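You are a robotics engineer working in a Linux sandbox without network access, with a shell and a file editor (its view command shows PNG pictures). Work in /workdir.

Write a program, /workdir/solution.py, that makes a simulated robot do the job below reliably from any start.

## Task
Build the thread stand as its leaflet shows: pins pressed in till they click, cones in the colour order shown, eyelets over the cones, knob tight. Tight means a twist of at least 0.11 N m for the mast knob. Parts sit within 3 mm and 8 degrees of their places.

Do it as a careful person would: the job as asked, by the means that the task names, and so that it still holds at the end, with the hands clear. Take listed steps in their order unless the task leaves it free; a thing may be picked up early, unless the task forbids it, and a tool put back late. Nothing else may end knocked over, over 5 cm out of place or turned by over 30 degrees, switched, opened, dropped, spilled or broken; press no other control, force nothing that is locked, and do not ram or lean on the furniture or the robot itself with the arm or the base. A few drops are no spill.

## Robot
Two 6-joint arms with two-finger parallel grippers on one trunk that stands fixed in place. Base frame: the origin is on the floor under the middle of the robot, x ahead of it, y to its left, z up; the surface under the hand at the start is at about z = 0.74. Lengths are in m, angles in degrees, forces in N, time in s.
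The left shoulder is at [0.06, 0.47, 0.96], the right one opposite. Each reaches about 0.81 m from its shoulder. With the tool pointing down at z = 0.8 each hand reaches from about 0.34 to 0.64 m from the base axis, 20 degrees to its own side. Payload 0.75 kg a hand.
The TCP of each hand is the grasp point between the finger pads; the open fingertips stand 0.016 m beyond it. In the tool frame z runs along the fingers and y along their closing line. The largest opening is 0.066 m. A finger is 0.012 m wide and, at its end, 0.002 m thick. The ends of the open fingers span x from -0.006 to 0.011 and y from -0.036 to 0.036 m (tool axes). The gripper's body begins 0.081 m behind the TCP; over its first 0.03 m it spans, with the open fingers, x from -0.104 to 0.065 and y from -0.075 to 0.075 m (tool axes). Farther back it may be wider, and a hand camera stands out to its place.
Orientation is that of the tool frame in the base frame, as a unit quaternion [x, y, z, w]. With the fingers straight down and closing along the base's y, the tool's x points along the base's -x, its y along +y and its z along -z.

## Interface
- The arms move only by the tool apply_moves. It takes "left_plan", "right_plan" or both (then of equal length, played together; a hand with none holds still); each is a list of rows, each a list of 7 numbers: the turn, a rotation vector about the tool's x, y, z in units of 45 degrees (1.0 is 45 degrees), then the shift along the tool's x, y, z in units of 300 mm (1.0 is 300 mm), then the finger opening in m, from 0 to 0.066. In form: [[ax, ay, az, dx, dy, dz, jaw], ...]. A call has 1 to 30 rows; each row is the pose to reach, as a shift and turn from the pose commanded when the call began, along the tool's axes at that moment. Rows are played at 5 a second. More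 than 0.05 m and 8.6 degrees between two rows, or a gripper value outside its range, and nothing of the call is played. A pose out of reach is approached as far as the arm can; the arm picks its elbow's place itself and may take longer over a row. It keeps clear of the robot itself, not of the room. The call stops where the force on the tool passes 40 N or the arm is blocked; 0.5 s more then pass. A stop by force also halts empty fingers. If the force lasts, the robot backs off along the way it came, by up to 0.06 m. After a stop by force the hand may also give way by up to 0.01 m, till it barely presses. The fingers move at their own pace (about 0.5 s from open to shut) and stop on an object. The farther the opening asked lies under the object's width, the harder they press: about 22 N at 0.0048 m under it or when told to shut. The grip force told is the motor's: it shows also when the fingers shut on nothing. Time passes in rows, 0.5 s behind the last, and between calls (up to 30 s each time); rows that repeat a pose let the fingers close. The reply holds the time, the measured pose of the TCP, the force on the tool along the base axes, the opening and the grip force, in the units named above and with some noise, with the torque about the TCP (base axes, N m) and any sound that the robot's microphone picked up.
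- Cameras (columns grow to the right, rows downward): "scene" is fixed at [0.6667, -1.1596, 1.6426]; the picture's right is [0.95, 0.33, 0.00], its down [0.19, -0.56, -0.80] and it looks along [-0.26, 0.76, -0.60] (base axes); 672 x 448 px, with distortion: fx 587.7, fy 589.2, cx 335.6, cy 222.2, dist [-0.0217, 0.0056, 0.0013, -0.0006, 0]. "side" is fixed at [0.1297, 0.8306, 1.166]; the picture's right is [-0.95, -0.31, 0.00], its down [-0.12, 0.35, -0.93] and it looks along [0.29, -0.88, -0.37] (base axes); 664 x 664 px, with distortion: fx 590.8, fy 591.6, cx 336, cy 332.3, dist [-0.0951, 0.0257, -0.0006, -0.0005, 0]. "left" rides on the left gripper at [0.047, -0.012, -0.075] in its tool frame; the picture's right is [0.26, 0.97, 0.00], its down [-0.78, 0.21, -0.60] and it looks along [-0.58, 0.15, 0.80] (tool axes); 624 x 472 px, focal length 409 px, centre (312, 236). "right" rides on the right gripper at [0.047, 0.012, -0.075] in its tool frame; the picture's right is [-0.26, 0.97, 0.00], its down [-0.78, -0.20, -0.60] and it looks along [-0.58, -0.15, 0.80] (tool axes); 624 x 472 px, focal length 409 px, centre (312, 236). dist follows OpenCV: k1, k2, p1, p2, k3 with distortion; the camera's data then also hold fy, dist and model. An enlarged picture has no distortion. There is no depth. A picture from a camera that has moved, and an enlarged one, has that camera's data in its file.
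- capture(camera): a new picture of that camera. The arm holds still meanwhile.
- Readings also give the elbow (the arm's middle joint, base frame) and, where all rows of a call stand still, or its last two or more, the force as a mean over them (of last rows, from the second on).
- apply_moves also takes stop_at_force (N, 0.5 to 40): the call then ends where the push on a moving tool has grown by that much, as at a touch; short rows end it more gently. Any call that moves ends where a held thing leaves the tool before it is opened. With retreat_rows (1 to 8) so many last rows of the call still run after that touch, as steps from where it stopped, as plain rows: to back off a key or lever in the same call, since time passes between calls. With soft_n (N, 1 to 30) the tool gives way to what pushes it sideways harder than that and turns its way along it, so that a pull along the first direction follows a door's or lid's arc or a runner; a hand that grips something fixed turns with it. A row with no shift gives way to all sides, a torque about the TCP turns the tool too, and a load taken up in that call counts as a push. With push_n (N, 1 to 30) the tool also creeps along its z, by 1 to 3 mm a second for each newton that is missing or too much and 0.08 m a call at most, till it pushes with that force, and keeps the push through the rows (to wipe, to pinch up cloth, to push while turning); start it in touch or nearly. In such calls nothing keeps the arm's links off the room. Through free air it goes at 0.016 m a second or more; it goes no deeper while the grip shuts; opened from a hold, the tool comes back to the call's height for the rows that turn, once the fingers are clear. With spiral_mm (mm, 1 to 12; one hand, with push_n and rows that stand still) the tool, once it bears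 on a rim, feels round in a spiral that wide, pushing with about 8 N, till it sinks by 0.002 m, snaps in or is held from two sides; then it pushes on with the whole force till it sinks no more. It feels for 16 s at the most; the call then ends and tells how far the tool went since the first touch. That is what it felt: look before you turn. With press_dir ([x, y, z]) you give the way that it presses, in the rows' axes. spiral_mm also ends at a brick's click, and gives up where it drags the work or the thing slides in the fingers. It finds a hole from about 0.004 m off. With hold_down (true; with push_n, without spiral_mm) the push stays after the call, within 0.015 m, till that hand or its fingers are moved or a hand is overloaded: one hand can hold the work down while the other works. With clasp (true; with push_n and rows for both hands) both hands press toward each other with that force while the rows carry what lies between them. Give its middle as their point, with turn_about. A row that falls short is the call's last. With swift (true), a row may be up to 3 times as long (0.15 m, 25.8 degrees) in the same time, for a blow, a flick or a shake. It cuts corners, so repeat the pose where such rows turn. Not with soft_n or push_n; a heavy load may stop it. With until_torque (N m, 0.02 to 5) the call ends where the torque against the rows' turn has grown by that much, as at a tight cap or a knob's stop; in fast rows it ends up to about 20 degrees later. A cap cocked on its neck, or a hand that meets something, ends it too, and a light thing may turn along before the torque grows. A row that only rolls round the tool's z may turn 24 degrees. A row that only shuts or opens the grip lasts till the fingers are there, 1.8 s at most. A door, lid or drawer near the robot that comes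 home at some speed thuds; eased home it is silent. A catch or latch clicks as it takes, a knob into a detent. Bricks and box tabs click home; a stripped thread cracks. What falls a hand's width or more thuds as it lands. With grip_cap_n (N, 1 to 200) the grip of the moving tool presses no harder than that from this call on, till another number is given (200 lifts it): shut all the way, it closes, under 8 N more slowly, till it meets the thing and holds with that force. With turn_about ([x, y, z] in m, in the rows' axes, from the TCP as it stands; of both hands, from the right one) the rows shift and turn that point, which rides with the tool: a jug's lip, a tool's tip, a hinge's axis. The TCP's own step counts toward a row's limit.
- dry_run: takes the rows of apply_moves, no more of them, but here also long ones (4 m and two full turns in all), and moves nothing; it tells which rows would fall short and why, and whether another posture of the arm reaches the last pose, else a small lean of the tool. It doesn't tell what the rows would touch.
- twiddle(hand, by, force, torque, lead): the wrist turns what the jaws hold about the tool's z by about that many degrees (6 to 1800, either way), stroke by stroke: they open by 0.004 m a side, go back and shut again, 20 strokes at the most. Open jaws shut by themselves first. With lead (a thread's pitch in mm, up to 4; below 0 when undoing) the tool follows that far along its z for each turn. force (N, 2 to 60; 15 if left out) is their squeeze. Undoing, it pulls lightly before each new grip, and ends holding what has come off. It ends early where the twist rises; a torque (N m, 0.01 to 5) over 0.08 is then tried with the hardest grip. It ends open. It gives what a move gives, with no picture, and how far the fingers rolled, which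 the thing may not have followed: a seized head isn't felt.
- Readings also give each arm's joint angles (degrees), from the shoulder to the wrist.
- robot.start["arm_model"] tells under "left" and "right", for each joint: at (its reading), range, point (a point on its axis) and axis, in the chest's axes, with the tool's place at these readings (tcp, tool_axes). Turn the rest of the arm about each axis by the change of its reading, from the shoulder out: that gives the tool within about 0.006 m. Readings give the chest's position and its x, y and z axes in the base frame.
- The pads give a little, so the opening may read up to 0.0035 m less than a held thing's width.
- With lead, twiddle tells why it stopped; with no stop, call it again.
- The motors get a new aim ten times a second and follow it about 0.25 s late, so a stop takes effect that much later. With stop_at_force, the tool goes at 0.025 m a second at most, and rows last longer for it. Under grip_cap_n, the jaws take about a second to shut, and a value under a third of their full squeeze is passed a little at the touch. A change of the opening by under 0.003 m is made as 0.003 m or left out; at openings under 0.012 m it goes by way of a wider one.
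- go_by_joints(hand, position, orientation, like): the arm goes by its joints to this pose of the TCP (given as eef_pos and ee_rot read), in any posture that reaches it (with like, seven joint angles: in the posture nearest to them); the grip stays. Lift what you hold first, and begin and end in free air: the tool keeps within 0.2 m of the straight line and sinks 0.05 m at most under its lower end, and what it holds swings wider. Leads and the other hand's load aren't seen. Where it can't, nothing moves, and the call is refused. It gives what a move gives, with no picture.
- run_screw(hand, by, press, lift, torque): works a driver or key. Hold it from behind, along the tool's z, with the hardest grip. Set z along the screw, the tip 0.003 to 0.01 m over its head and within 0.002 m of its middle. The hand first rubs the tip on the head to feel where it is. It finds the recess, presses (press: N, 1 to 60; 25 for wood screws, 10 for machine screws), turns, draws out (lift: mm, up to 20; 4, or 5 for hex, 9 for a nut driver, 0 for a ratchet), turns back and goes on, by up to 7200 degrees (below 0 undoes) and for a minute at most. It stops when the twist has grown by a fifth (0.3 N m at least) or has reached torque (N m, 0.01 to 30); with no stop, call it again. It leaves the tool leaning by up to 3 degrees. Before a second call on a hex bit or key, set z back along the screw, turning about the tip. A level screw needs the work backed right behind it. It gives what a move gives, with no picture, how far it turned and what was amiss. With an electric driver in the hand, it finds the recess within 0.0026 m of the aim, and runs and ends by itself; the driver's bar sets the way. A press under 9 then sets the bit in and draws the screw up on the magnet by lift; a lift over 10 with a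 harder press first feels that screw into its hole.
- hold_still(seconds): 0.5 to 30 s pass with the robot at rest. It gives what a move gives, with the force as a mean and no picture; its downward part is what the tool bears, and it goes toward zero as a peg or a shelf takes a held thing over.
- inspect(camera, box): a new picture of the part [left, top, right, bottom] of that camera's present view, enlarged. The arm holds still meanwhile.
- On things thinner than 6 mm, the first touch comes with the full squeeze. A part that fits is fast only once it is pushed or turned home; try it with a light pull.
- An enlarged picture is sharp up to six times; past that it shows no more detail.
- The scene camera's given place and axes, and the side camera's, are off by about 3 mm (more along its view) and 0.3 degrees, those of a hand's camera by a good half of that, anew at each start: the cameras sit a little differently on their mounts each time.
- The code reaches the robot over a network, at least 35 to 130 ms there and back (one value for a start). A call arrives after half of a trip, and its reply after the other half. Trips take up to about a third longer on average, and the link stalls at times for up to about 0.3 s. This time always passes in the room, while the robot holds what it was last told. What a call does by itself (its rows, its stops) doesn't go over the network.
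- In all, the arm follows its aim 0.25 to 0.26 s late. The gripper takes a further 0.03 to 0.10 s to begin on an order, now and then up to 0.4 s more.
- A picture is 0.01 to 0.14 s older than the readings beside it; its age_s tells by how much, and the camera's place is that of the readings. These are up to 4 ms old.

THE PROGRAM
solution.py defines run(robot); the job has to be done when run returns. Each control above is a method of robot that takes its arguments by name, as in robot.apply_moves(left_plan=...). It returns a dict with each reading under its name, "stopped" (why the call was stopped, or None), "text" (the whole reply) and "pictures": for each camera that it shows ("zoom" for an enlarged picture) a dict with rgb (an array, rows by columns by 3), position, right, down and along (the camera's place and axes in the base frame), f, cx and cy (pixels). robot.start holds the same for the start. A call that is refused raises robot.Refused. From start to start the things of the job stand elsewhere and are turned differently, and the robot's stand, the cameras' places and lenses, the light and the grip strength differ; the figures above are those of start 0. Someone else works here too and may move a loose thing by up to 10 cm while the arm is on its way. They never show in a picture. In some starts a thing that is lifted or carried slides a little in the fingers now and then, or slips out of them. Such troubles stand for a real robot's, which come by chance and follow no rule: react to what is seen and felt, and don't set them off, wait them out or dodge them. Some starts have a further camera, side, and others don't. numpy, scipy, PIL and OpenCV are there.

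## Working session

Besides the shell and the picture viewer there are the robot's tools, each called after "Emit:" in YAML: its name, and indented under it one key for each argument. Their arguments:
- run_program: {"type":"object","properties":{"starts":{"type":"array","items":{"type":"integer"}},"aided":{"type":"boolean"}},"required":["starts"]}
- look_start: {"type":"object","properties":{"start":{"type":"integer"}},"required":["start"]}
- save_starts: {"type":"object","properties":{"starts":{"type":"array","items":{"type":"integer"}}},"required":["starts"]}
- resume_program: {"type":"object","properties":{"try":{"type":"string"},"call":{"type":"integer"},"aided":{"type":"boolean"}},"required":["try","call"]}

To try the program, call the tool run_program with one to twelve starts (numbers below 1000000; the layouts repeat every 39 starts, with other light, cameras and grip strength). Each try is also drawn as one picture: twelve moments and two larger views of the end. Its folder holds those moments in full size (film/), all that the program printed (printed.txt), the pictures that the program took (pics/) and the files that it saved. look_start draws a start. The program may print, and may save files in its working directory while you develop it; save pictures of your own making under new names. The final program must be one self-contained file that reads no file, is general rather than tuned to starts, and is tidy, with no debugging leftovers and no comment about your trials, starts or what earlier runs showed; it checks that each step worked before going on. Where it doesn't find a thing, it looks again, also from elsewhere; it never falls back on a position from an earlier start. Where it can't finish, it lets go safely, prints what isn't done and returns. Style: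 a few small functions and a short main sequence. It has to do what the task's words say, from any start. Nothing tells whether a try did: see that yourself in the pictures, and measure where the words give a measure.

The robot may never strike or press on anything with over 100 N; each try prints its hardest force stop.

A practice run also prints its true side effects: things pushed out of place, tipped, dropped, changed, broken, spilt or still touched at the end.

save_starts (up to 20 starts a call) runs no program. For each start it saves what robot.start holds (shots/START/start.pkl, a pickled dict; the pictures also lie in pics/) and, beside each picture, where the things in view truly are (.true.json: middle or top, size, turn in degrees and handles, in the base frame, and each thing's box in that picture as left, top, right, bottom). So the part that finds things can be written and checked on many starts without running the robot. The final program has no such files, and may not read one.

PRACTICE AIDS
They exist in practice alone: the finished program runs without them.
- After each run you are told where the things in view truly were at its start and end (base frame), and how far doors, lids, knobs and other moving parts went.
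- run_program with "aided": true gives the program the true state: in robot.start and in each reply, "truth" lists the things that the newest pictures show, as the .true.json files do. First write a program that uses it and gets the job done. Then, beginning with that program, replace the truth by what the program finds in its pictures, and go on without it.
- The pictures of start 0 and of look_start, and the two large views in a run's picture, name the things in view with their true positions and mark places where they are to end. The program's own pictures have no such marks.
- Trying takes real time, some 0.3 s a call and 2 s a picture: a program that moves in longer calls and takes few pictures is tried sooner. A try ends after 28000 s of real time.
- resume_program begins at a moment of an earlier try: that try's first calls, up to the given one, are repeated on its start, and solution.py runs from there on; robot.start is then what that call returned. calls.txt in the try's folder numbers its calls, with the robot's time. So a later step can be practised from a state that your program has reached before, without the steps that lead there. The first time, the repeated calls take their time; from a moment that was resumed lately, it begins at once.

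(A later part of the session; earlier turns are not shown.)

```bash
cd /workdir && cat src/a_geometry.py src/b_shapes.py
```

```text
"""Builds the thread stand of the leaflet with two arms and their hand cameras."""
from contextlib import suppress
from copy import copy
from functools import cache
from itertools import permutations, product
from types import SimpleNamespace

import cv2
import numpy as np
from numpy.linalg import inv, norm
from scipy.spatial.distance import cdist
from scipy.spatial.transform import Rotation

DEG, MM = np.pi / 180, 1e-3
X, Y, Z = np.eye(3)
TABLE, OPEN = .74, .066


class Trouble(Exception):
    """A step did not work out."""


# ---------------------------------------------------------------- geometry

def shift(p):
    pose = np.tile(np.eye(4), np.shape(p)[:-1] + (1, 1))
    pose[..., :3, 3] = p
    return pose


def spin(axis, angle):
    i, j = (axis + 1) % 3, (axis + 2) % 3
    pose = np.tile(np.eye(4), np.shape(angle) + (1, 1))
    pose[..., i, i] = pose[..., j, j] = np.cos(angle)
    pose[..., j, i], pose[..., i, j] = np.sin(angle), -np.sin(angle)
    return pose


def twist(v):
    pose = shift(v[:3])
    pose[:3, :3] = cv2.Rodrigues(np.array(v[3:], float))[0]
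    return pose


def untwist(pose):
    return np.concatenate([pose[..., :3, 3], Rotation.from_matrix(pose[..., :3, :3]).as_rotvec()], -1)


def carry(pose, points):
    return points @ pose[..., :3, :3].swapaxes(-1, -2) + pose[..., None, :3, 3]


def unit(v):
    return v / np.maximum(norm(v, axis=-1, keepdims=True), 1e-12)


def heading(v):
    return np.arctan2(v[..., 1], v[..., 0])


def wrap(angle):
    return (angle + np.pi) % (2 * np.pi) - np.pi


def pointing(point, azimuth, tilt):
    """Tool pose at a point, with the fingers leaning from straight down toward an azimuth."""
    return shift(point) @ spin(2, azimuth) @ spin(1, np.pi - tilt)


def slopes(function, x, step=1e-5):
    here = function(x)
    return np.stack([(function(x + step * e) - here) / step for e in np.eye(len(x))], -1)


# -------------------------------------------------------------- kinematics

SHOULDERS = {'left': np.array([.06, .47, .96]), 'right': np.array([.06, -.47, .96])}
UPPER, FORE, HAND = np.array([.05955, 0, .3]), .3, .19974
LINKS = [(2, 0 * Z), (1, 0 * Z), (1, UPPER), (2, FORE * Z), (1, 0 * Z), (2, 0 * Z)]
CRANK = np.arctan2(UPPER[0], UPPER[2])
LOWEST, HIGHEST = np.array([[-150, -98, 33, -165, 10, -165], [150, 69.5, 172, 165, 121, 165]]) * DEG
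MASSES = [(1, .79, .75 * UPPER), (2, .32, .106 * Z), (3, .41, -.049 * Z), (4, .115, .047 * Z),
          (5, .74, np.array([-.019, 0, .105]))]


def chain(root, q):
    """Poses of the six joints and of the tool, from the pose of the shoulder."""
    poses = [root]
    for k, (axis, offset) in enumerate(LINKS):
        poses.append(poses[-1] @ shift(offset) @ spin(axis, q[..., k]))
    return poses[1:] + [poses[-1] @ shift(HAND * Z)]


def levers(poses, point):
    """How fast a point that rides with the tool moves with each joint."""
    return np.stack([np.cross(pose[..., :3, axis], point - pose[..., :3, 3])
                     for pose, (axis, _) in zip(poses, LINKS)], -1)


def weight_torques(q):
    poses, torques = chain(np.eye(4), q), np.zeros(np.shape(q))
    for link, mass, at in MASSES:
        centre = poses[link][..., :3, :3] @ at + poses[link][..., :3, 3]
        for k in range(1, link + 1):
            axis, lever = poses[k][..., :3, LINKS[k][0]], centre - poses[k][..., :3, 3]
            torques[..., k] += 9.81 * mass * (axis[..., 1] * lever[..., 0] - axis[..., 0] * lever[..., 1])
    return torques


def solve(root, tool):
    """Joint angles for tool poses; the elbow comes out straight where they are out of reach."""
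    tool = inv(root) @ tool
    wrist = tool[..., :3, 3] - HAND * tool[..., :3, 2]
    waist, upper = heading(wrist), norm(UPPER)
    bend = np.arccos(np.clip(((wrist ** 2).sum(-1) - upper ** 2 - FORE ** 2) / (2 * upper * FORE), -1, 1))
    lean = (np.arctan2(norm(wrist[..., :2], axis=-1), wrist[..., 2])
            - np.arctan2(FORE * np.sin(bend), upper + FORE * np.cos(bend)))
    rest = spin(1, -lean - bend) @ spin(2, -waist) @ tool
    return np.stack([waist, lean - CRANK, bend + CRANK, heading(rest[..., :, 2]),
                     np.arccos(np.clip(rest[..., 2, 2], -1, 1)), np.arctan2(rest[..., 2, 1], -rest[..., 2, 0])], -1)


def reachable(q):
    return ((q > LOWEST) & (q < HIGHEST)).all(-1)


# ------------------------------------------------------------------ belief

class Belief:
    """One Kalman filter over the arms' reading errors and the poses of all things."""

    def __init__(self):
        self.x, self.cov = np.zeros(0), np.zeros((0, 0))

    def add(self, sigmas):
        slots = len(self.x) + np.arange(len(sigmas))
        self.x, self.cov = np.pad(self.x, (0, len(slots))), np.pad(self.cov, (0, len(slots)))
        self.fade(slots, sigmas)
        return slots

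    def fade(self, slots, sigmas, keep=0.):
        """Forgets these values, or all but a share of them."""
        self.x[slots] *= keep
        self.cov[slots] *= keep
        self.cov[:, slots] *= keep
        self.cov[slots, slots] += (1 - keep ** 2) * np.square(sigmas)

    def predict(self, pose_of, slots):
        """A pose that depends on these values, its slopes and its covariance."""
        def varied(values):
            x = self.x.copy()
            x[slots] = values
            return untwist(inv(pose) @ pose_of(x))
        pose, jacobian = pose_of(self.x), np.zeros((6, len(self.x)))
        jacobian[:, slots] = slopes(varied, self.x[slots])
        return pose, jacobian, jacobian @ self.cov @ jacobian.T + np.diag(np.repeat([.1 * MM, .02 * DEG], 3) ** 2)

    def correct(self, jacobian, before, change, after):
        gain = self.cov @ jacobian.T @ inv(before)
        self.x += gain @ change
        self.cov -= gain @ (before - after) @ gain.T
        self.cov = (self.cov + self.cov.T) / 2


# ------------------------------------------------------------------ shapes
# An edge point is a row of five vectors: its place, its direction, the normals of the two faces that
# meet there, and the way in which the colour changes on leaving the thing (zero where any way will do).

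ANY, DARK = np.zeros(3), np.ones(3) / 3
COOL = np.array([1, -.5, -.5])


def edge_rows(*columns):
    return np.stack(np.broadcast_arrays(*columns), -2).reshape(-1, 5, 3)


def around(count, offset=0.):
    angle = (np.arange(count) + offset) * 2 * np.pi / count
    return np.stack([np.cos(angle), np.sin(angle), 0 * angle], -1)


def stroke(a, b, spacing, most=36):
    count = int(np.clip(norm(b - a, axis=-1).max() / spacing, 2, most))
    return a + np.multiply.outer((np.arange(count) + .5) / count, b - a)


def lathe(profile, tint, at=(0, 0, 0), foot=True):
    """Edges and bulk of a round body, from its (radius, height) pairs in mm, bottom up."""
    (r, z), at = np.array(profile).T * MM, np.array(at) * MM
    faces = np.r_[[[0, -1]], unit(np.c_[np.diff(z), -np.diff(r)]), [[0, 1]]]
    edges = []
    for k in range(not foot, len(r)):
        out = around(int(np.clip(r[k] / (.4 * MM), 14, 56)))
        below, above = (out * a + Z * b for a, b in faces[k:k + 2])
        edges.append(edge_rows(at + out * r[k] + Z * z[k], np.cross(Z, out), below, above, tint))
    for k in range(len(r) - 1):
        a, b = (at + around(60) * r[i] + Z * z[i] for i in (k, k + 1))
        sides = (around(60, half) * faces[k + 1, 0] + Z * faces[k + 1, 1] for half in (-.5, .5))
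        edges.append(edge_rows(stroke(a, b, 2.5 * MM), unit(b - a), *sides, tint))
    bulk = [[*(at + Z * (z[k] + z[k + 1]) / 2), 0, 0, (z[k + 1] - z[k]) / 2, max(r[k:k + 2])] for k in range(len(r) - 1)]
    return np.concatenate(edges), bulk, []


def block(low, high, tint, foot=True):
    """Edges and bulk of a box between two corners in mm."""
    middle, half = (np.add(high, low) * MM / 2, np.subtract(high, low) * MM / 2)
    edges = []
    for k, a, b in product(range(3), (-1, 1), (-1, 1)):
        along, first, second = np.roll(np.eye(3), -k, 0) * [[1], [a], [b]]
        if foot or (first + second)[2] >= 0:
            centre = middle + (first + second) * half
            edges.append(edge_rows(stroke(centre - along * half, centre + along * half, 1.5 * MM, 140), along, first, second, tint))
    return np.concatenate(edges), [[*middle, *half, 0]], []


def hole(at, size, square=False, tint=DARK):
    """The rim of a hole in a top face; its half width and place are in mm."""
    out = around(4 if square else 16)
    along = np.cross(Z, out)
    rim = stroke(out - along, out + along, .3) if square else out
    probes = (at + np.r_[around(6) * (size + 3.5), [0 * Z]]) * MM if tint is DARK else []
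    return edge_rows((at + rim * size) * MM, along, Z + out * 1e-3, 0 * Z, tint), [], probes


class Shape:
    """A part's edges, its bulk as rounded boxes, its dark holes and its colour against the table's."""

    def __init__(self, *pieces, paint=(0, 0, 0)):
        self.edges, self.bulk, self.holes = (np.array([row for piece in pieces for row in piece[k]]) for k in range(3))
        self.span, self.paint = norm(self.edges[:, 0], axis=1).max(), np.array(paint)
        self.round = all(row[6] for row in self.bulk)

    def outline(self, eye):
        """Places, directions, outward directions and tints of the edge points that face an eye."""
        place, along, first, second, tint = self.edges.transpose(1, 0, 2)
        facing = [((eye - place) * face).sum(1) > 0 for face in (first, second)]
        crease = facing[0] & facing[1] & ((first * second).sum(1) < .5)
        keep = (facing[0] != facing[1]) | crease
        outward = np.where(second.any(1)[:, None], first + second, first * [1, 1, 0])
        return place[keep], along[keep], unit(outward[keep]), (tint * ~crease[:, None])[keep]

    def distance(self, points):
        gap = np.abs(points[..., None, :] - self.bulk[:, :3]) - self.bulk[:, 3:6]
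        side = norm(np.maximum(gap[..., :2], 0), axis=-1) + np.minimum(gap[..., :2].max(-1), 0) - self.bulk[:, 6]
        return (np.hypot(np.maximum(side, 0), np.maximum(gap[..., 2], 0))
                + np.minimum(np.maximum(side, gap[..., 2]), 0)).min(-1)

    def hides(self, eye, points):
        """Whether the bulk lies between an eye and each point."""
        half = self.bulk[:, 3:6] + .9 * self.bulk[:, 6:] * (X + Y) - .5 * MM
        rays = (eye - points)[:, None] + 1e-9
        middle, reach = (self.bulk[:, :3] - points[:, None]) / rays, np.abs(half / rays)
        return (np.maximum((middle - reach).max(-1), .01) < np.minimum((middle + reach).min(-1), 1)).any(-1)


def cone(paint):
    return Shape(lathe([(24.8, 4), (27.8, 16), (21.5, 96), (13, 104)], ANY, foot=False),
                 lathe([(11.5, 104), (11.3, 110)], ANY, foot=False), hole((0, 0, 110), 8.8), paint=paint)


ROW = (129, 43, -43, -129)
HOLES = [np.array([0, y, 22]) for y in ROW]
SOCKET, PEG = np.array([60, 0, 22]), np.array([60, -129, 22])
BASE = Shape(block((-42, -170, 0), (78, 170, 22), COOL, foot=False), hole(SOCKET, 6.1, square=True),
             *(hole(at, 4.1) for at in HOLES), lathe([(2.5, 0), (2.5, 18)], ANY, PEG, foot=False), paint=(.04, -.12, -.06))
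RACK = Shape(block((-35, -122, 0), (35, 122, 33.5), -COOL, foot=False), paint=(-.2, .27, .27))
PIN = Shape(lathe([(2.5, 0), (4, 1.5), (4, 101.5), (2.5, 103)], ANY))
PAD = Shape(lathe([(28.7, 0), (28.7, 7.2), (27.9, 8)], DARK), hole((0, 0, 8), 5.5, tint=ANY), paint=(-.95, -.03, -.12))
HOLDER = Shape(lathe([(21, 0), (17.7, 33), (15.4, 37)], COOL), hole((0, 0, 37), 4.5), paint=(-.24, -.69, -.27))
BOBBIN = Shape(lathe([(10.5, 0), (10.5, 9)], ANY), hole((0, 0, 9), 3.1), paint=(-.18, -.02, -.08))
MAST = Shape(block((-6, -6, 0), (6, 6, 199), ANY), block((-4, -4, 199), (4, 4, 211), ANY, foot=False),
             lathe([(3, 211), (3, 222.8), (1.8, 224)], ANY, foot=False))
CONES = {'pink': cone((.08, .38, -.2)), 'red': cone((-.56, 1.23, -.16)), 'purple': cone((-.32, .33, -.69)),
         'cream': cone((.22, .02, .05))}
BAR = Shape(block((-9, -140, 0), (9, 140, 12), -DARK, foot=False), hole((0, 0, 12), 4.3, square=True),
            *(block((-53, y - 4, 0), (-9, y + 4, 4.4), -DARK, foot=False) for y in ROW),
            *(lathe([(6.7, 0), (6.7, 4.8)], -COOL, (-60, y, 0)) for y in ROW), paint=(.26, -.02, -.065))
KNOB = Shape(lathe([(12.1, 3.2), (12.1, 13.6)], DARK), hole((0, 0, 13.8), 3.2, tint=ANY), paint=(-.85, -.04, -.1))
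LEAFLET = Shape((block((0, -210, 0), (.1, 210, 297), ANY)[0], block((0, -210, 0), (90, 210, 297), ANY)[1], []))
UNSEEN = Shape(block((450, -700, 0), (850, 700, 250), ANY), block((200, -700, 0), (850, 700, 120), ANY))
SURROUNDINGS = Shape(block((370, -900, 0), (600, 900, 255), ANY), block((-250, 580, 0), (400, 900, 130), ANY),
                     block((80, 580, 0), (400, 900, 280), ANY))

# A finger's corners from the tip to the root, and its carriage; y counts from half the opening.
FINGER = np.array([[-1.3, .6, 16], [8.6, .6, 16], [8.6, 2.1, 16], [-1.3, 2.1, 16],
                   [-21.4, 5.7, -41.4], [19.3, 5.7, -41.4], [19.3, 30.2, -41.4], [-21.4, 30.2, -41.4]]) * MM
FINGERTIP, FINGER_PAD = np.array([[5.5, 0, 15], [3, 0, 5]]) * MM
CARRIAGE = np.array(list(product((-24, 22), (4, 50), (-48, -70)))) * MM


def open_fingers():
    """The edges of the open fingers as their own camera sees them."""
    pieces = []
    for side, (first, second, share) in product((-1, 1), [(0, 1, 1), (0, 4, .6), (2, 6, .4)]):
        corners = (FINGER + Y * OPEN / 2) * [1, side, 1]
        a, b = corners[first], corners[first] + share * (corners[second] - corners[first])
        eye = unit([.047, 0, -.075] - a)
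        out = np.cross(eye, unit(b - a))
        out *= np.sign(out @ (a - corners.mean(0)))
        pieces.append((edge_rows(stroke(a, b, MM), unit(b - a), .1 * out + eye, .1 * out - eye, DARK), [], []))
    return Shape(*pieces)
```

```bash
cd /workdir && cat src/c_vision.py
```

```text
# ------------------------------------------------------------------ vision

TONES = np.array([[1, 3, 0], [1, -3, 3], [1, 0, -3]], np.float32) / 3
SIZE_ERROR = .25 * MM


def camera_pose(picture):
    pose = shift(picture['position'])
    pose[:3, :3] = Rotation.from_matrix(np.transpose([picture[k] for k in ('right', 'down', 'along')])).as_matrix()
    return pose


class Thing:
    """A part whose pose is estimated: in the room, on another thing or in a hand."""

    def __init__(self, cell, name, shape):
        self.cell, self.belief, self.name, self.shape = cell, cell.belief, name, shape
        self.slots, self.origin, self.parent = cell.belief.add(np.zeros(6)), shift(-Z), None
        self.seat, self.placed = None, False
        cell.things.append(self)

    def suppose(self, pose, sigmas, parent=None):
        """Starts afresh from a pose that may be off by so many mm and degrees along its parent's axes."""
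        self.origin, self.parent = (inv(parent.pose()) @ pose if parent else pose), parent
        self.belief.fade(self.slots, np.repeat([MM, DEG], 3) * sigmas)

    def loosen(self, sigmas):
        """Allows for a move by so many mm and degrees since the thing was last seen."""
        self.belief.cov[self.slots, self.slots] += (np.repeat([MM, DEG], 3) * sigmas) ** 2

    @property
    def known(self):
        return self.origin[2, 3] > -1

    @property
    def squash(self):
        """The share of its width that a felt pad keeps between the fingers."""
        return min((self.parent.gap + .4 * MM) / .0574, 1) if self.shape is PAD and isinstance(self.parent, Arm) else 1

    def ancestry(self):
        """The places in the belief on which the pose depends."""
        return np.r_[self.slots, self.parent.ancestry()] if self.parent else self.slots

    def local(self, x=None):
        pivot = FINGERTIP if isinstance(self.parent, Arm) else self.origin[:3, 3]
        return shift(pivot) @ twist((self.belief.x if x is None else x)[self.slots]) @ shift(-pivot) @ self.origin

    def pose(self, x=None):
        return self.parent.pose(x) @ self.local(x) if self.parent else self.local(x)

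    def point(self, at=(0, 0, 0)):
        return carry(self.pose(), np.array([at]) * MM)[0]


class View:
    """A picture of a hand camera."""

    def __init__(self, arm, picture):
        self.arm, self.rgb = arm, picture['rgb']
        self.image = cv2.GaussianBlur(self.rgb.astype(np.float32), (0, 0), .8)
        self.f, self.centre = picture['f'], np.array([picture['cx'], picture['cy']]) - .5
        self.size = np.array(self.rgb.shape[1::-1])
        self.q, self.gap = solve(arm.read_root, camera_pose(picture) @ inv(arm.read_mount)), arm.gap
        self.other_hand = body(arm.other, arm.other.joints(), arm.other.gap, loaded=False)
        self.mask_fingers()

    def mask_fingers(self):
        self.clear = np.ones(self.rgb.shape[:2], np.uint8)
        for side, part in product((-1, 1), (FINGER, CARRIAGE)):
            corners = self.pixels(carry(inv(self.arm.mount()), (part + Y * self.gap / 2) * [1, side, 1]))
            cv2.fillConvexPoly(self.clear, cv2.convexHull(np.clip(corners, -2e4, 2e4).astype(np.int32)), 0)
        self.clear = cv2.erode(self.clear, np.ones((3, 3), np.uint8), iterations=int(self.f / 100))

    def camera(self, x=None):
        return self.arm.pose(x, self.q) @ self.arm.mount(x)

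    def pixels(self, points):
        return points[..., :2] / np.maximum(points[..., 2:], 2 * MM) * self.f + self.centre

    def enlarged(self, point, half):
        """A new picture of the part that reaches so far round a point."""
        at = carry(inv(self.camera()), point[None])[0]
        size = self.size * np.clip(2 * half * self.f / abs(at[2]) / self.size[1], 1 / 6, .99)
        corner = np.clip(self.pixels(at) - size / 2, 0, self.size - size - .01)
        return self.arm.snap([*corner, *(corner + size)])

    def sample(self, image, uv):
        flat = uv.astype(np.float32).reshape(-1, max(uv.shape[-2], 1), 2)
        values = cv2.remap(image, flat, None, cv2.INTER_LINEAR) if flat.size else np.zeros(0)
        return values.reshape(uv.shape[:-1] + image.shape[2:])

    def tones(self, uv):
        """Lightness and two hues at these pixels, against those of the table."""
        return np.log(self.sample(self.image, uv) + 6) @ TONES - self.arm.table_tone

    def on_level(self, z):
        """A grid of the picture's clear pixels, and where their rays meet a level."""
        camera, uv = self.camera(), np.argwhere(self.clear[::4, ::4])[:, ::-1] * 4
        rays = (uv - self.centre) / self.f @ camera[:3, :2].T + camera[:3, 2]
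        return uv, camera[:3, 3] + rays * (z - camera[2, 3]) / np.minimum(rays[:, 2:], -.01)

    def shows(self, points, but=()):
        """Which points, in the camera's frame, are in the picture with nothing known before them."""
        uv, camera = self.pixels(points), self.camera()
        seen = (self.sample(self.clear, uv) > 0) & ((uv > 3) & (uv < self.size - 4)).all(1)
        seen[seen] = in_sight(self.arm.cell, camera[:3, 3], carry(camera, points[seen]), self.other_hand, but)
        return seen

    def edges(self, thing, pose):
        """A thing's edge points in view: in its own frame, in pixels, their normals and their tints."""
        place, along, outward, tint = thing.shape.outline(inv(pose)[:3, 3])
        place = place * [1, thing.squash, 1]
        uv, ahead, outside = (self.pixels(carry(pose, place + 1e-4 * step)) for step in (0, along, outward))
        normal = unit(ahead - uv) @ [[0, 1], [-1, 0]]
        normal *= np.sign(((outside - uv) * normal).sum(1))[:, None]
        seen = np.flatnonzero(((uv > 0) & (uv < self.size)).all(1))
        seen = seen[::len(seen) // 300 + 1]
        seen = seen[self.shows(carry(pose, place[seen]), [thing])]
        return place[seen], uv[seen], normal[seen], tint[seen]


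def in_sight(cell, eye, points, balls, but=()):
    """Which points an eye sees past some balls and the known things."""
    rays, centres = unit(points - eye), balls[0] - eye
    along = np.clip(rays @ centres.T, 0, norm(points - eye, axis=1)[:, None])
    seen = ((centres ** 2).sum(1) - 2 * along * (rays @ centres.T) + along ** 2 > (1.15 * balls[1]) ** 2).all(1)
    for thing in cell.parts:
        if thing not in but and thing.known and seen.any():
            back = inv(thing.pose())
            seen[seen] = ~thing.shape.hides(carry(back, eye[None])[0], carry(back, points[seen]))
    return seen


def contrast(change, tint):
    return np.where(tint.any(-1), (change * tint).sum(-1), norm(change, axis=-1) / 3 ** .5)


def rough_fit(view, thing, pose, root):
    """Tries poses over the likely range; returns the best, in standard deviations, and the step in pixels."""
    place, uv, normal, tint = (a[::len(a) // 150 + 1] for a in view.edges(thing, pose))
    moves = slopes(lambda w: view.pixels(carry(pose @ twist(root @ w), place)), np.zeros(6))
    _, spans, ways = np.linalg.svd((moves * normal[..., None]).sum(1), full_matrices=False)
    spans = 3.5 * spans[:4] / np.sqrt(len(uv) / 2)
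    step = next(s for s in 1.5 * 1.15 ** np.arange(60) if np.prod(2 * np.round(spans / s) + 1) < 12000)
    trials = np.array(list(product(*(np.arange(-round(s / step), round(s / step) + 1) * step * 3.5 / s for s in spans))))
    trials = trials[norm(trials, axis=1) < 4] @ ways[:4]
    image = cv2.GaussianBlur(view.image, (0, 0), .45 * step)
    at = uv + (moves @ trials.T).transpose(2, 0, 1)
    strength = contrast(view.sample(image, at + .8 * step * normal) - view.sample(image, at - .8 * step * normal), tint)
    score = (np.tanh(strength / 12) * view.sample(view.clear, at)).mean(1) - .004 * (trials ** 2).sum(1)
    return trials[score.argmax()], step


def nearest_edges(view, uv, normal, tint, reach):
    """For each point, how far along its normal the picture's edge lies, and how sure that is."""
    steps = np.arange(-reach - 1, reach + 2)[:, None]
    profile = sum(view.sample(view.image, (uv + k * normal @ [[0, 1], [-1, 0]])[:, None] + steps * normal[:, None])
                  for k in (-1, 0, 1)) / 3
    strength = contrast((profile[:, 2:] - profile[:, :-2]) / 2, tint[:, None])
    best = np.clip((strength * np.exp(-.7 * (steps[1:-1, 0] / reach) ** 2)).argmax(1), 1, 2 * reach - 1)
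    a, b, c = (strength[np.arange(len(uv)), best + k] for k in (-1, 0, 1))
    offset = best - reach + np.clip((a - c) / 2 / np.minimum(a - 2 * b + c, -1e-6), -1, 1)
    return offset, np.clip((b - 1) / 3, 0, 1) * (b >= np.maximum(a, c))


def align(view, thing, pose, spread):
    """Fits a thing to a picture: the change of its pose, its new covariance and the share of edges met."""
    root = np.linalg.cholesky(spread)
    if len(view.edges(thing, pose)[0]) < 12:
        return None, None, 0
    w, step = rough_fit(view, thing, pose, root)
    slack = np.hypot(.5, .12 * MM * view.f / norm(pose[:3, 3]))
    for reach in np.ceil(np.geomspace(max(2.5 * step, 4 * slack), 4 * slack, 5)).astype(int):
        place, uv, normal, tint = view.edges(thing, pose @ twist(root @ w))
        if len(uv) < 12:
            return None, None, 0
        miss, sure = nearest_edges(view, uv, normal, tint, reach)
        rates = slopes(lambda v: (view.pixels(carry(pose @ twist(root @ v), place)) * normal).sum(1), w)
        for scale in (1, .5, .3):
            weight = sure / (1 + (miss / (scale * reach)) ** 2) ** 2 / slack ** 2 * min(1, 60 / len(uv))
            certainty = rates.T @ (rates * weight[:, None]) + np.eye(6)
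            change = np.linalg.solve(certainty, rates.T @ (weight * miss) - w)
            w, miss = w + change, miss - rates @ change
    met = sure * (np.abs(miss) < 3 * slack)
    TRACE(view, uv + normal * (rates @ change)[:, None], met, w)  # dev
    return root @ w, root @ inv(certainty) @ root.T, met.mean() * (norm(w) < 6)


def measure(view, thing, least=.45):
    """Corrects the belief by how a thing shows in a picture; gives the share of its edges met, if enough."""
    slots = np.union1d(view.arm.ancestry(), thing.ancestry())
    pose, jacobian, spread = thing.belief.predict(lambda x: inv(view.camera(x)) @ thing.pose(x), slots)
    zoom = np.r_[inv(pose)[:3, 3], 0 * Z] * SIZE_ERROR / thing.shape.span
    spread += np.outer(zoom, zoom)
    change, after, share = align(view, thing, pose, spread)
    NOTE(thing, share, change, after, least)  # dev
    if share >= least:
        thing.belief.correct(jacobian, spread, change, after)
    return share * (share >= least)


def calibrate(arm, views):
    """Finds how a camera sits on its hand, from where it shows the open fingers, and how it shows the table."""
    view, fingers = copy(views[0]), SimpleNamespace(shape=open_fingers(), squash=1)
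    view.image, view.shows = np.max([v.image for v in views], 0), lambda points, _: points[:, 2] > 0
    view.clear = np.ones_like(view.clear)
    pose, jacobian, spread = arm.belief.predict(lambda x: inv(arm.mount(x)), arm.mount_slots)
    change, after, share = align(view, fingers, pose, spread)
    fingers.name = 'fingers'; NOTE(fingers, share, change, after, .6)  # dev
    if share > .6:
        arm.belief.correct(jacobian, spread, change, after + np.diag(np.repeat([.4 * MM, .1 * DEG], 3) ** 2))
    tones = []
    for view in views:
        view.mask_fingers()
        uv, spots = view.on_level(TABLE)
        tones.append(view.tones(uv)[(np.abs(spots[:, :2] - [.44, 0]) < [.15, .55]).all(1)])
    arm.table_tone = np.median(np.concatenate(tones), 0)


def probes(shape, rest, random):
    """Points inside a resting thing, on the table around it and in its holes."""
    cloud = random.uniform(-1, 1, (60000, 3)) * (shape.span + .02)
    inside = carry(rest, cloud[shape.distance(cloud) < -2 * MM])
    cloud *= X + Y
    gap = np.min([shape.distance(carry(inv(rest), cloud + Z * z)) for z in (4 * MM, 20 * MM)], 0)
    holes = carry(rest, shape.holes) if len(shape.holes) == 7 and rest[2, 2] > .9 else np.zeros((0, 3))
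    return np.r_[inside[:24], cloud[np.argsort(np.abs(gap - 5 * MM - .1 * shape.span))[:21]], holes]


def likeness(view, shape, points, spots):
    """How well a picture bears out that a thing rests at each spot (x, y, turn), and how much of it it would show."""
    back, marks = inv(view.camera()), np.zeros((2, len(spots)))
    places = spots * (X + Y) + TABLE * Z
    near = view.sample(view.clear, view.pixels(carry(back, places[:, None] + shape.span * around(5)))).any(1)
    near |= view.sample(view.clear, view.pixels(carry(back, places + points[-1, 2] * Z))) > 0
    if near.any():
        poses = (back @ shift(places[near]) @ spin(2, spots[near, 2])).astype(np.float32)
        uv = view.pixels(carry(poses, points.astype(np.float32)))
        seen, found = view.sample(view.clear, uv), view.tones(uv)
        lights = np.sort(np.where(seen[:, 24:45], found[:, 24:45, 0], 9), 1)
        found[..., 0] -= lights[np.arange(len(uv)), seen[:, 24:45].sum(1) // 2, None]
        body = np.exp(-(((found[:, :24] - shape.paint) / ([.35, .08, .08] + .25 * np.abs(shape.paint))) ** 2).sum(-1))
        ring = np.exp(-((found[:, 24:45] / [.35, .07, .07]) ** 2).sum(-1))
        hole = np.clip(1.5 * (np.sort(found[:, 45:-1, 0])[:, 1] - found[:, -1, 0]), .15, 1) if len(points) > 45 else 1
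        shown = seen[:, :24].mean(1) * np.sqrt(seen[:, 24:45].mean(1)) * seen[:, 45:].all(1)
        marks[:, near] = (body * seen[:, :24]).mean(1) * np.sqrt((ring * seen[:, 24:45]).mean(1)) * hole * (shown > 0), shown
    return marks


def sightings(cell, views, shape, rest, middle, reach):
    """Poses, likeliest first, at which a thing of this shape may rest within reach of a point of the table."""
    def score(spots):
        borne_out, shown = sum(likeness(view, shape, points, spots) for view in views)
        return borne_out / (shown + .5)

    points, pool = probes(shape, rest, cell.random), np.zeros((1, 3))
    for view in views:
        spots = view.on_level(TABLE + points[-1, 2])[1]
        spots[:, 2] = cell.random.uniform(-np.pi, np.pi, len(spots))
        spots = np.r_[spots[(np.abs(spots[:, :2] - middle[:2]) < reach).all(1)], pool[:1]]
        pool = np.r_[pool, spots[np.argsort(-likeness(view, shape, points, spots)[0])[:200]]]
    spots = apart(pool, score(pool), .1 * shape.span + 2 * MM)[:80]
    for size in np.geomspace(.15 * shape.span, MM, 8):
        steps = cell.random.normal(0, size, (12, len(spots), 3)) * [1, 1, 1 / shape.span]
        trials = spots + steps * (np.arange(12) > 0)[:, None, None]
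        scores = score(trials.reshape(-1, 3)).reshape(12, -1)
        spots = trials[scores.argmax(0), np.arange(len(spots))]
    spots = apart(spots, scores.max(0), .02)
    SIGHT(np.c_[score(spots), spots] if len(spots) else [])  # dev
    return [shift([x, y, TABLE]) @ spin(2, turn) @ rest for x, y, turn in spots]


def apart(spots, scores, distance):
    """The spots that score, best first, without those near a better one."""
    spots = spots[np.argsort(-scores)[:(scores > .03).sum()]]
    return spots[~np.tril(cdist(spots[:, :2], spots[:, :2]) < distance, -1).any(1)]
```

```bash
cd /workdir && cat src/d_arm.py src/e_plan.py
```

```text
# -------------------------------------------------------------------- arms

STIFFNESS = np.array([43, 380, 380, 76, 100, 10.4])
FRICTION = np.array([.26, .2, .48, .14, .13, .35]) * DEG
DRIFT = np.full(6, .04 * DEG)


def fill(low, high, radius):
    """Balls (x, y, z, radius) that fill a box given in mm."""
    rows = [np.linspace(a + radius, b - radius, int(np.ceil((b - a - 2 * radius) / (1.5 * radius))) + 1)
            for a, b in zip(low, high)]
    return np.array([[*p, radius] for p in product(*rows)]) * MM


FINGER_BALLS = np.r_[np.array([[3.7 - .08 * d + x * (3 + .15 * d), 1.3 + .29 * d, 16 - d, 1.6 + .2 * d] for x in (-1, 0, 1)
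                               for d in (1.5, 5, 10, 16, 24, 34, 46, 58)]) * MM, fill((-26, 2, -74), (24, 48, -48), 13)]
HAND_BALLS = np.r_[fill((-30, -77, -96), (30, 77, -68), 14), fill((-38, -36, -235), (34, 36, -90), 36),
                   fill((-116, -27, -131), (-36, 27, -85), 16), fill((40, -24, -92), (66, 24, -68), 11)]


class Arm:
    """One arm. Its joint angles are the true ones as far as they are known, unless called readings."""

    def __init__(self, cell, side):
        robot, belief = cell.robot, cell.belief
        self.cell, self.robot, self.belief, self.side = cell, robot, belief, side
        self.shoulder, self.read_root = SHOULDERS[side], shift(SHOULDERS[side])
        self.signs = np.array([1, 1, 1, 1, 1, 1] if side == 'right' else [-1, 1, 1, -1, 1, -1])
        self.offset_slots, self.drift_slots = belief.add(np.full(6, 1.5 * DEG)), belief.add(DRIFT)
        self.flex_slots = belief.add(np.array([0, .05, .15, .2, .3, .2]) * DEG)
        self.mount_slots = belief.add(np.repeat([2 * MM, .2 * DEG], 3))
        self.root_slots = belief.add([0, 3 * MM, 4 * MM, .25 * DEG, .25 * DEG, 0])
        self.jaw, self.table_tone = OPEN, np.zeros(3)
        self.take(robot.start)
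        self.read_mount = inv(self.read_pose) @ camera_pose(robot.start['pictures'][side])
        self.aim, self.doubt = self.reading - self.sag(self.reading), np.full(6, 30.)

    def take(self, reply):
        self.reply, self.gap = reply, reply[self.side + '_finger_gap']
        self.read_pose = shift(reply[self.side + '_eef_pos'])
        self.read_pose[:3, :3] = Rotation.from_quat(reply[self.side + '_ee_rot']).as_matrix()
        q = np.delete(reply[self.side + '_joint angles'], 2) * DEG * self.signs
        poses = chain(self.read_root, q)
        self.reading = q + np.linalg.pinv(levers(poses, poses[-1][:3, 3])) @ (self.read_pose - poses[-1])[:3, 3]
        self.force = np.array(reply.get(self.side + '_mean force', reply[self.side + '_contact_force']))

    @property
    def held(self):
        return next((thing for thing in self.cell.parts if thing.parent is self), None)

    def ancestry(self):
        return np.arange(self.offset_slots[0], self.root_slots[-1] + 1)

    def error(self, q, x=None):
        x = self.belief.x if x is None else x
        return x[self.offset_slots] + x[self.drift_slots] + x[self.flex_slots] * weight_torques(q)

    def joints(self, x=None, reading=None):
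        reading = self.reading if reading is None else reading
        return reading + self.error(reading, x)

    def root(self, x=None):
        return self.read_root @ twist((self.belief.x if x is None else x)[self.root_slots])

    def mount(self, x=None):
        return self.read_mount @ twist((self.belief.x if x is None else x)[self.mount_slots])

    def pose(self, x=None, reading=None):
        return chain(self.root(x), self.joints(x, reading))[-1]

    def sag(self, q):
        return weight_torques(q) / STIFFNESS

    def friction(self, q):
        return FRICTION + np.abs(self.sag(q)) * [0, .43, 0, 0, 0, 0]

    def send(self, aims, **options):
        """Plays the motors' aims as rows; tells whether nothing stopped them."""
        for first in range(0, len(aims), 30):
            part = aims[first:first + 30]
            steps = untwist(inv(chain(self.read_root, self.aim)[-1]) @ chain(self.read_root, part)[-1])
            rows = np.c_[steps[:, 3:] / (45 * DEG), steps[:, :3] / .3, np.full(len(part), self.jaw)]
            before, self.aim = self.reading, part[-1].copy()
            self.take(self.robot.apply_moves(**{self.side + '_plan': rows.tolist()}, **options))
            self.belief.fade(self.drift_slots, DRIFT, np.exp(-norm(self.reading - before) / .4))
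            self.doubt += .15 + 8 * norm(self.reading - before)
            if self.reply['stopped'] or 'push_n' in options:
                self.aim, self.doubt = self.reading.copy(), np.full(6, 30.)
            if self.reply['stopped']:
                SHOW(self, 'STOPPED')  # dev
                if (thing := self.held) and 'left the tool' in self.reply['stopped']:
                    thing.suppose(thing.pose(), 0)
                    raise Trouble(f'the {thing.name} slipped out')
                return False
        return True

    def follow(self, *legs, push=0 * Z, free=True, **options):
        """Moves along legs of (joint angles, pace), making up for sag and friction, pushing with a force."""
        aims, start = [self.aim], self.reading
        for path, pace in legs:
            wanted = np.vstack([start, path - self.error(path - self.error(path))])
            wanted = in_rows(wanted, pace)
            ways = np.tanh(np.diff(wanted, axis=0) / (.015 * DEG))
            aims += [*(wanted[1:] - self.sag(wanted[1:]) + ways * self.friction(wanted[1:]))]
            aims, start = aims + aims[-1:] * (pace > .1), wanted[-1]
        poses = chain(self.read_root, start)
        aims = np.array(aims) + np.outer(np.arange(len(aims)) > 0, push @ levers(poses, poses[-1][:3, 3]) / STIFFNESS)
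        arrived = self.send(in_rows(aims, 1.15, thin=False)[1:], **options)
        LAG(self, wanted, ways, arrived and free)  # dev
        if arrived and free:
            self.learn(ways[-1], pace < .1)
        return arrived

    def learn(self, ways, slow):
        """Corrects where the motors are thought to aim by where the joints came to rest."""
        lag, friction = self.reading - self.sag(self.reading) - self.aim, self.friction(self.reading)
        dragged = (np.abs(ways) > .9) & slow
        surprise = np.where(dragged, lag + ways * friction, lag - np.clip(lag, -1.3 * friction, 1.3 * friction))
        gain = self.doubt / (self.doubt + 1)
        self.aim, self.doubt = self.aim + gain * surprise, np.where(dragged, gain, self.doubt)

    def line(self, goal, start=None):
        """Joint angles along the straight way to a tool pose."""
        start = self.pose() if start is None else start
        step = untwist(inv(start) @ goal)
        count = int(max(norm(step[:3]) / .01, norm(step[3:]) / (3 * DEG))) + 1
        return solve(self.root(), np.array([start @ twist(step * (k + 1) / count) for k in range(count)]))

    def slide(self, goal, pace=.6, **options):
        return self.follow((self.line(goal), pace), **options)

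    def settle(self, goal, within, at=0 * Z, tries=4, legs=()):
        """Eases down to a pose, all joints on the move, until a point of the tool is near enough to its place."""
        q, above = solve(self.root(), np.array([goal, shift(5 * MM * Z) @ goal]))
        run_up = above - np.where(q - above > -.02 * DEG, .35, -.35) * DEG
        for _ in range(tries):
            self.follow(*legs, (run_up, .6), (np.linspace(run_up, q, 2)[1:], .075))
            miss, legs = carry(goal - self.pose(), at[None])[0], ()
            SHOW(self, 'settle', goal)  # dev
            if norm(miss[:2]) < within[0] and abs(miss[2]) < within[1]:
                return
        if norm(miss) > .012:
            raise Trouble(f'the {self.side} hand does not get to its place')

    def grip(self, opening, **options):
        self.jaw = float(np.clip(opening, 0, OPEN))
        self.send(np.array([self.aim]), **options)

    def snap(self, box=None):
        if box is None:
            return View(self, self.robot.capture(camera=self.side)['pictures'][self.side])
        return View(self, self.robot.inspect(camera=self.side, box=[float(v) for v in box])['pictures']['zoom'])


def in_rows(path, pace, thin=True):
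    """Spreads a path of joint angles into steps that one row may take."""
    tools = chain(np.eye(4), path)[-1]
    steps = untwist(inv(tools[:-1]) @ tools[1:])
    sizes = np.maximum.reduce([norm(steps[:, :3], axis=1) / .04, norm(steps[:, 3:], axis=1) / (7 * DEG),
                               np.abs(np.diff(path, axis=0)).max(1) / (7 * DEG)]) / pace + 1e-9
    marks = np.r_[0, np.cumsum(sizes if thin else np.ceil(sizes))]
    at = np.linspace(0, marks[-1], int(np.ceil(marks[-1])) + 1)
    return np.stack([np.interp(at, marks, column) for column in path.T], -1)


# ---------------------------------------------------------------- planning

FOREARM_BALLS = np.array([[0, 0, z, .04] for z in np.arange(0, .31, .05)])
ROOM = .025


def balls_of(thing):
    """Balls that fill a held thing, in the tool's frame."""
    balls = np.concatenate([fill((c - h) / MM, (c + h) / MM, np.clip(h.min() / MM, 4, 14)) for c, h in
                            ((row[:3], np.maximum(row[3:6] + row[6] * (X + Y), 4 * MM)) for row in thing.shape.bulk)])
    balls = balls[thing.shape.distance(balls[:, :3]) < -.25 * balls[:, 3]]
    return np.c_[carry(thing.local(), balls[:, :3]), balls[:, 3]]


def body(arm, q, opening, loaded=True):
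    """Centres and radii of balls that fill the forearm and hand, with what it holds."""
    fingers = [(FINGER_BALLS + [0, opening / 2, 0, 0]) * [1, side, 1, 1] for side in (-1, 1)]
    hand = np.concatenate([HAND_BALLS, *fingers] + ([balls_of(arm.held)] if arm.held and loaded else []))
    poses = chain(arm.root(), q)
    return (np.concatenate([carry(poses[-1], hand[:, :3]), carry(poses[2], FOREARM_BALLS[:, :3])], -2),
            np.r_[hand[:, 3], FOREARM_BALLS[:, 3]])


def gaps(arm, q, opening, skip=(), loaded=True):
    """How far each ball of the arm stays from all that is known, up to a limit, and the balls' radii."""
    centres, sizes = body(arm, q, opening, loaded)
    radii = np.broadcast_to(sizes, centres.shape[:-1])
    gap = np.minimum(centres[..., 2] - TABLE - radii, 2 * ROOM)
    for thing in arm.cell.things:
        if thing.parent is not arm and thing not in skip:
            pose = thing.pose()
            near = ((centres - pose[:3, 3]) ** 2).sum(-1) < (thing.shape.span + radii + 2 * ROOM) ** 2
            gap[near] = np.minimum(gap[near], thing.shape.distance(carry(inv(pose), centres[near])) - radii[near])
    others, widths = body(arm.other, arm.other.joints(), arm.other.gap, loaded=False)
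    near = (np.abs(centres - (others.max(0) + others.min(0)) / 2) < np.ptp(others, axis=0) / 2 + .12).all(-1)
    gap[near] = np.minimum(gap[near], (cdist(centres[near], others) - widths).min(1) - radii[near])
    return gap, sizes


def clearance(arm, q):
    return gaps(arm, q, max(arm.gap, arm.jaw))[0].min(-1)


def travel(a, b):
    return norm((a - b) * [.55, .55, .4, .2, .25, .15], axis=-1)


def route(arm, goal, count=200):
    """Legs of a way to a goal on which nothing is touched, through two random postures at most."""
    @cache
    def free(a, b):
        q = np.linspace(nodes[a], nodes[b], int(costs[a, b] / .012))
        needed = np.minimum((end_room - 3 * MM + .12 * travel(q[:, None], ends)).min(1), ROOM)
        return (clearance(arm, q) > needed).all()

    ends, random = np.array([arm.joints(), goal]), arm.cell.random
    end_room, blend = clearance(arm, ends), np.clip(random.uniform(-.5, 1.5, (count, 1)), 0, 1)
    if end_room[1] < -3 * MM or not reachable(goal):
        raise Trouble(f'the {arm.side} arm cannot get there')
    offsets = random.uniform((-.2, -.1, 0), (.03, .2, .3), (count, 3)) * random.uniform(.15, 1, (count, 1))
    tools = shift(offsets * np.sign(arm.shoulder)) @ chain(arm.root(), ends[0] + blend * (goal - ends[0]))[-1]
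    spots = solve(arm.root(), tools)
    spots = spots[reachable(spots)]
    nodes = np.r_[ends, spots[clearance(arm, spots) > ROOM]]
    costs = travel(nodes[:, None], nodes) + .05 * (1 - np.eye(len(nodes)))
    for a, b in zip(*np.unravel_index(np.argsort(costs[:, :1] + costs + costs[1], None), costs.shape)):
        if all(start == end or free(start, end) for start, end in [(0, a), (b, 1), (a, b)]):
            path = nodes[list(dict.fromkeys([0, a, b, 1]))]
            return [(np.linspace(start, end, 12)[1:], 1.) for start, end in zip(path, path[1:])]
        if free.cache_info().misses > 4 * count:
            break
    raise Trouble(f'no free way for the {arm.side} arm')


def go(arm, tool):
    if not arm.follow(*route(arm, solve(arm.root(), tool))):
        raise Trouble(f'the {arm.side} arm was stopped on its way')
```

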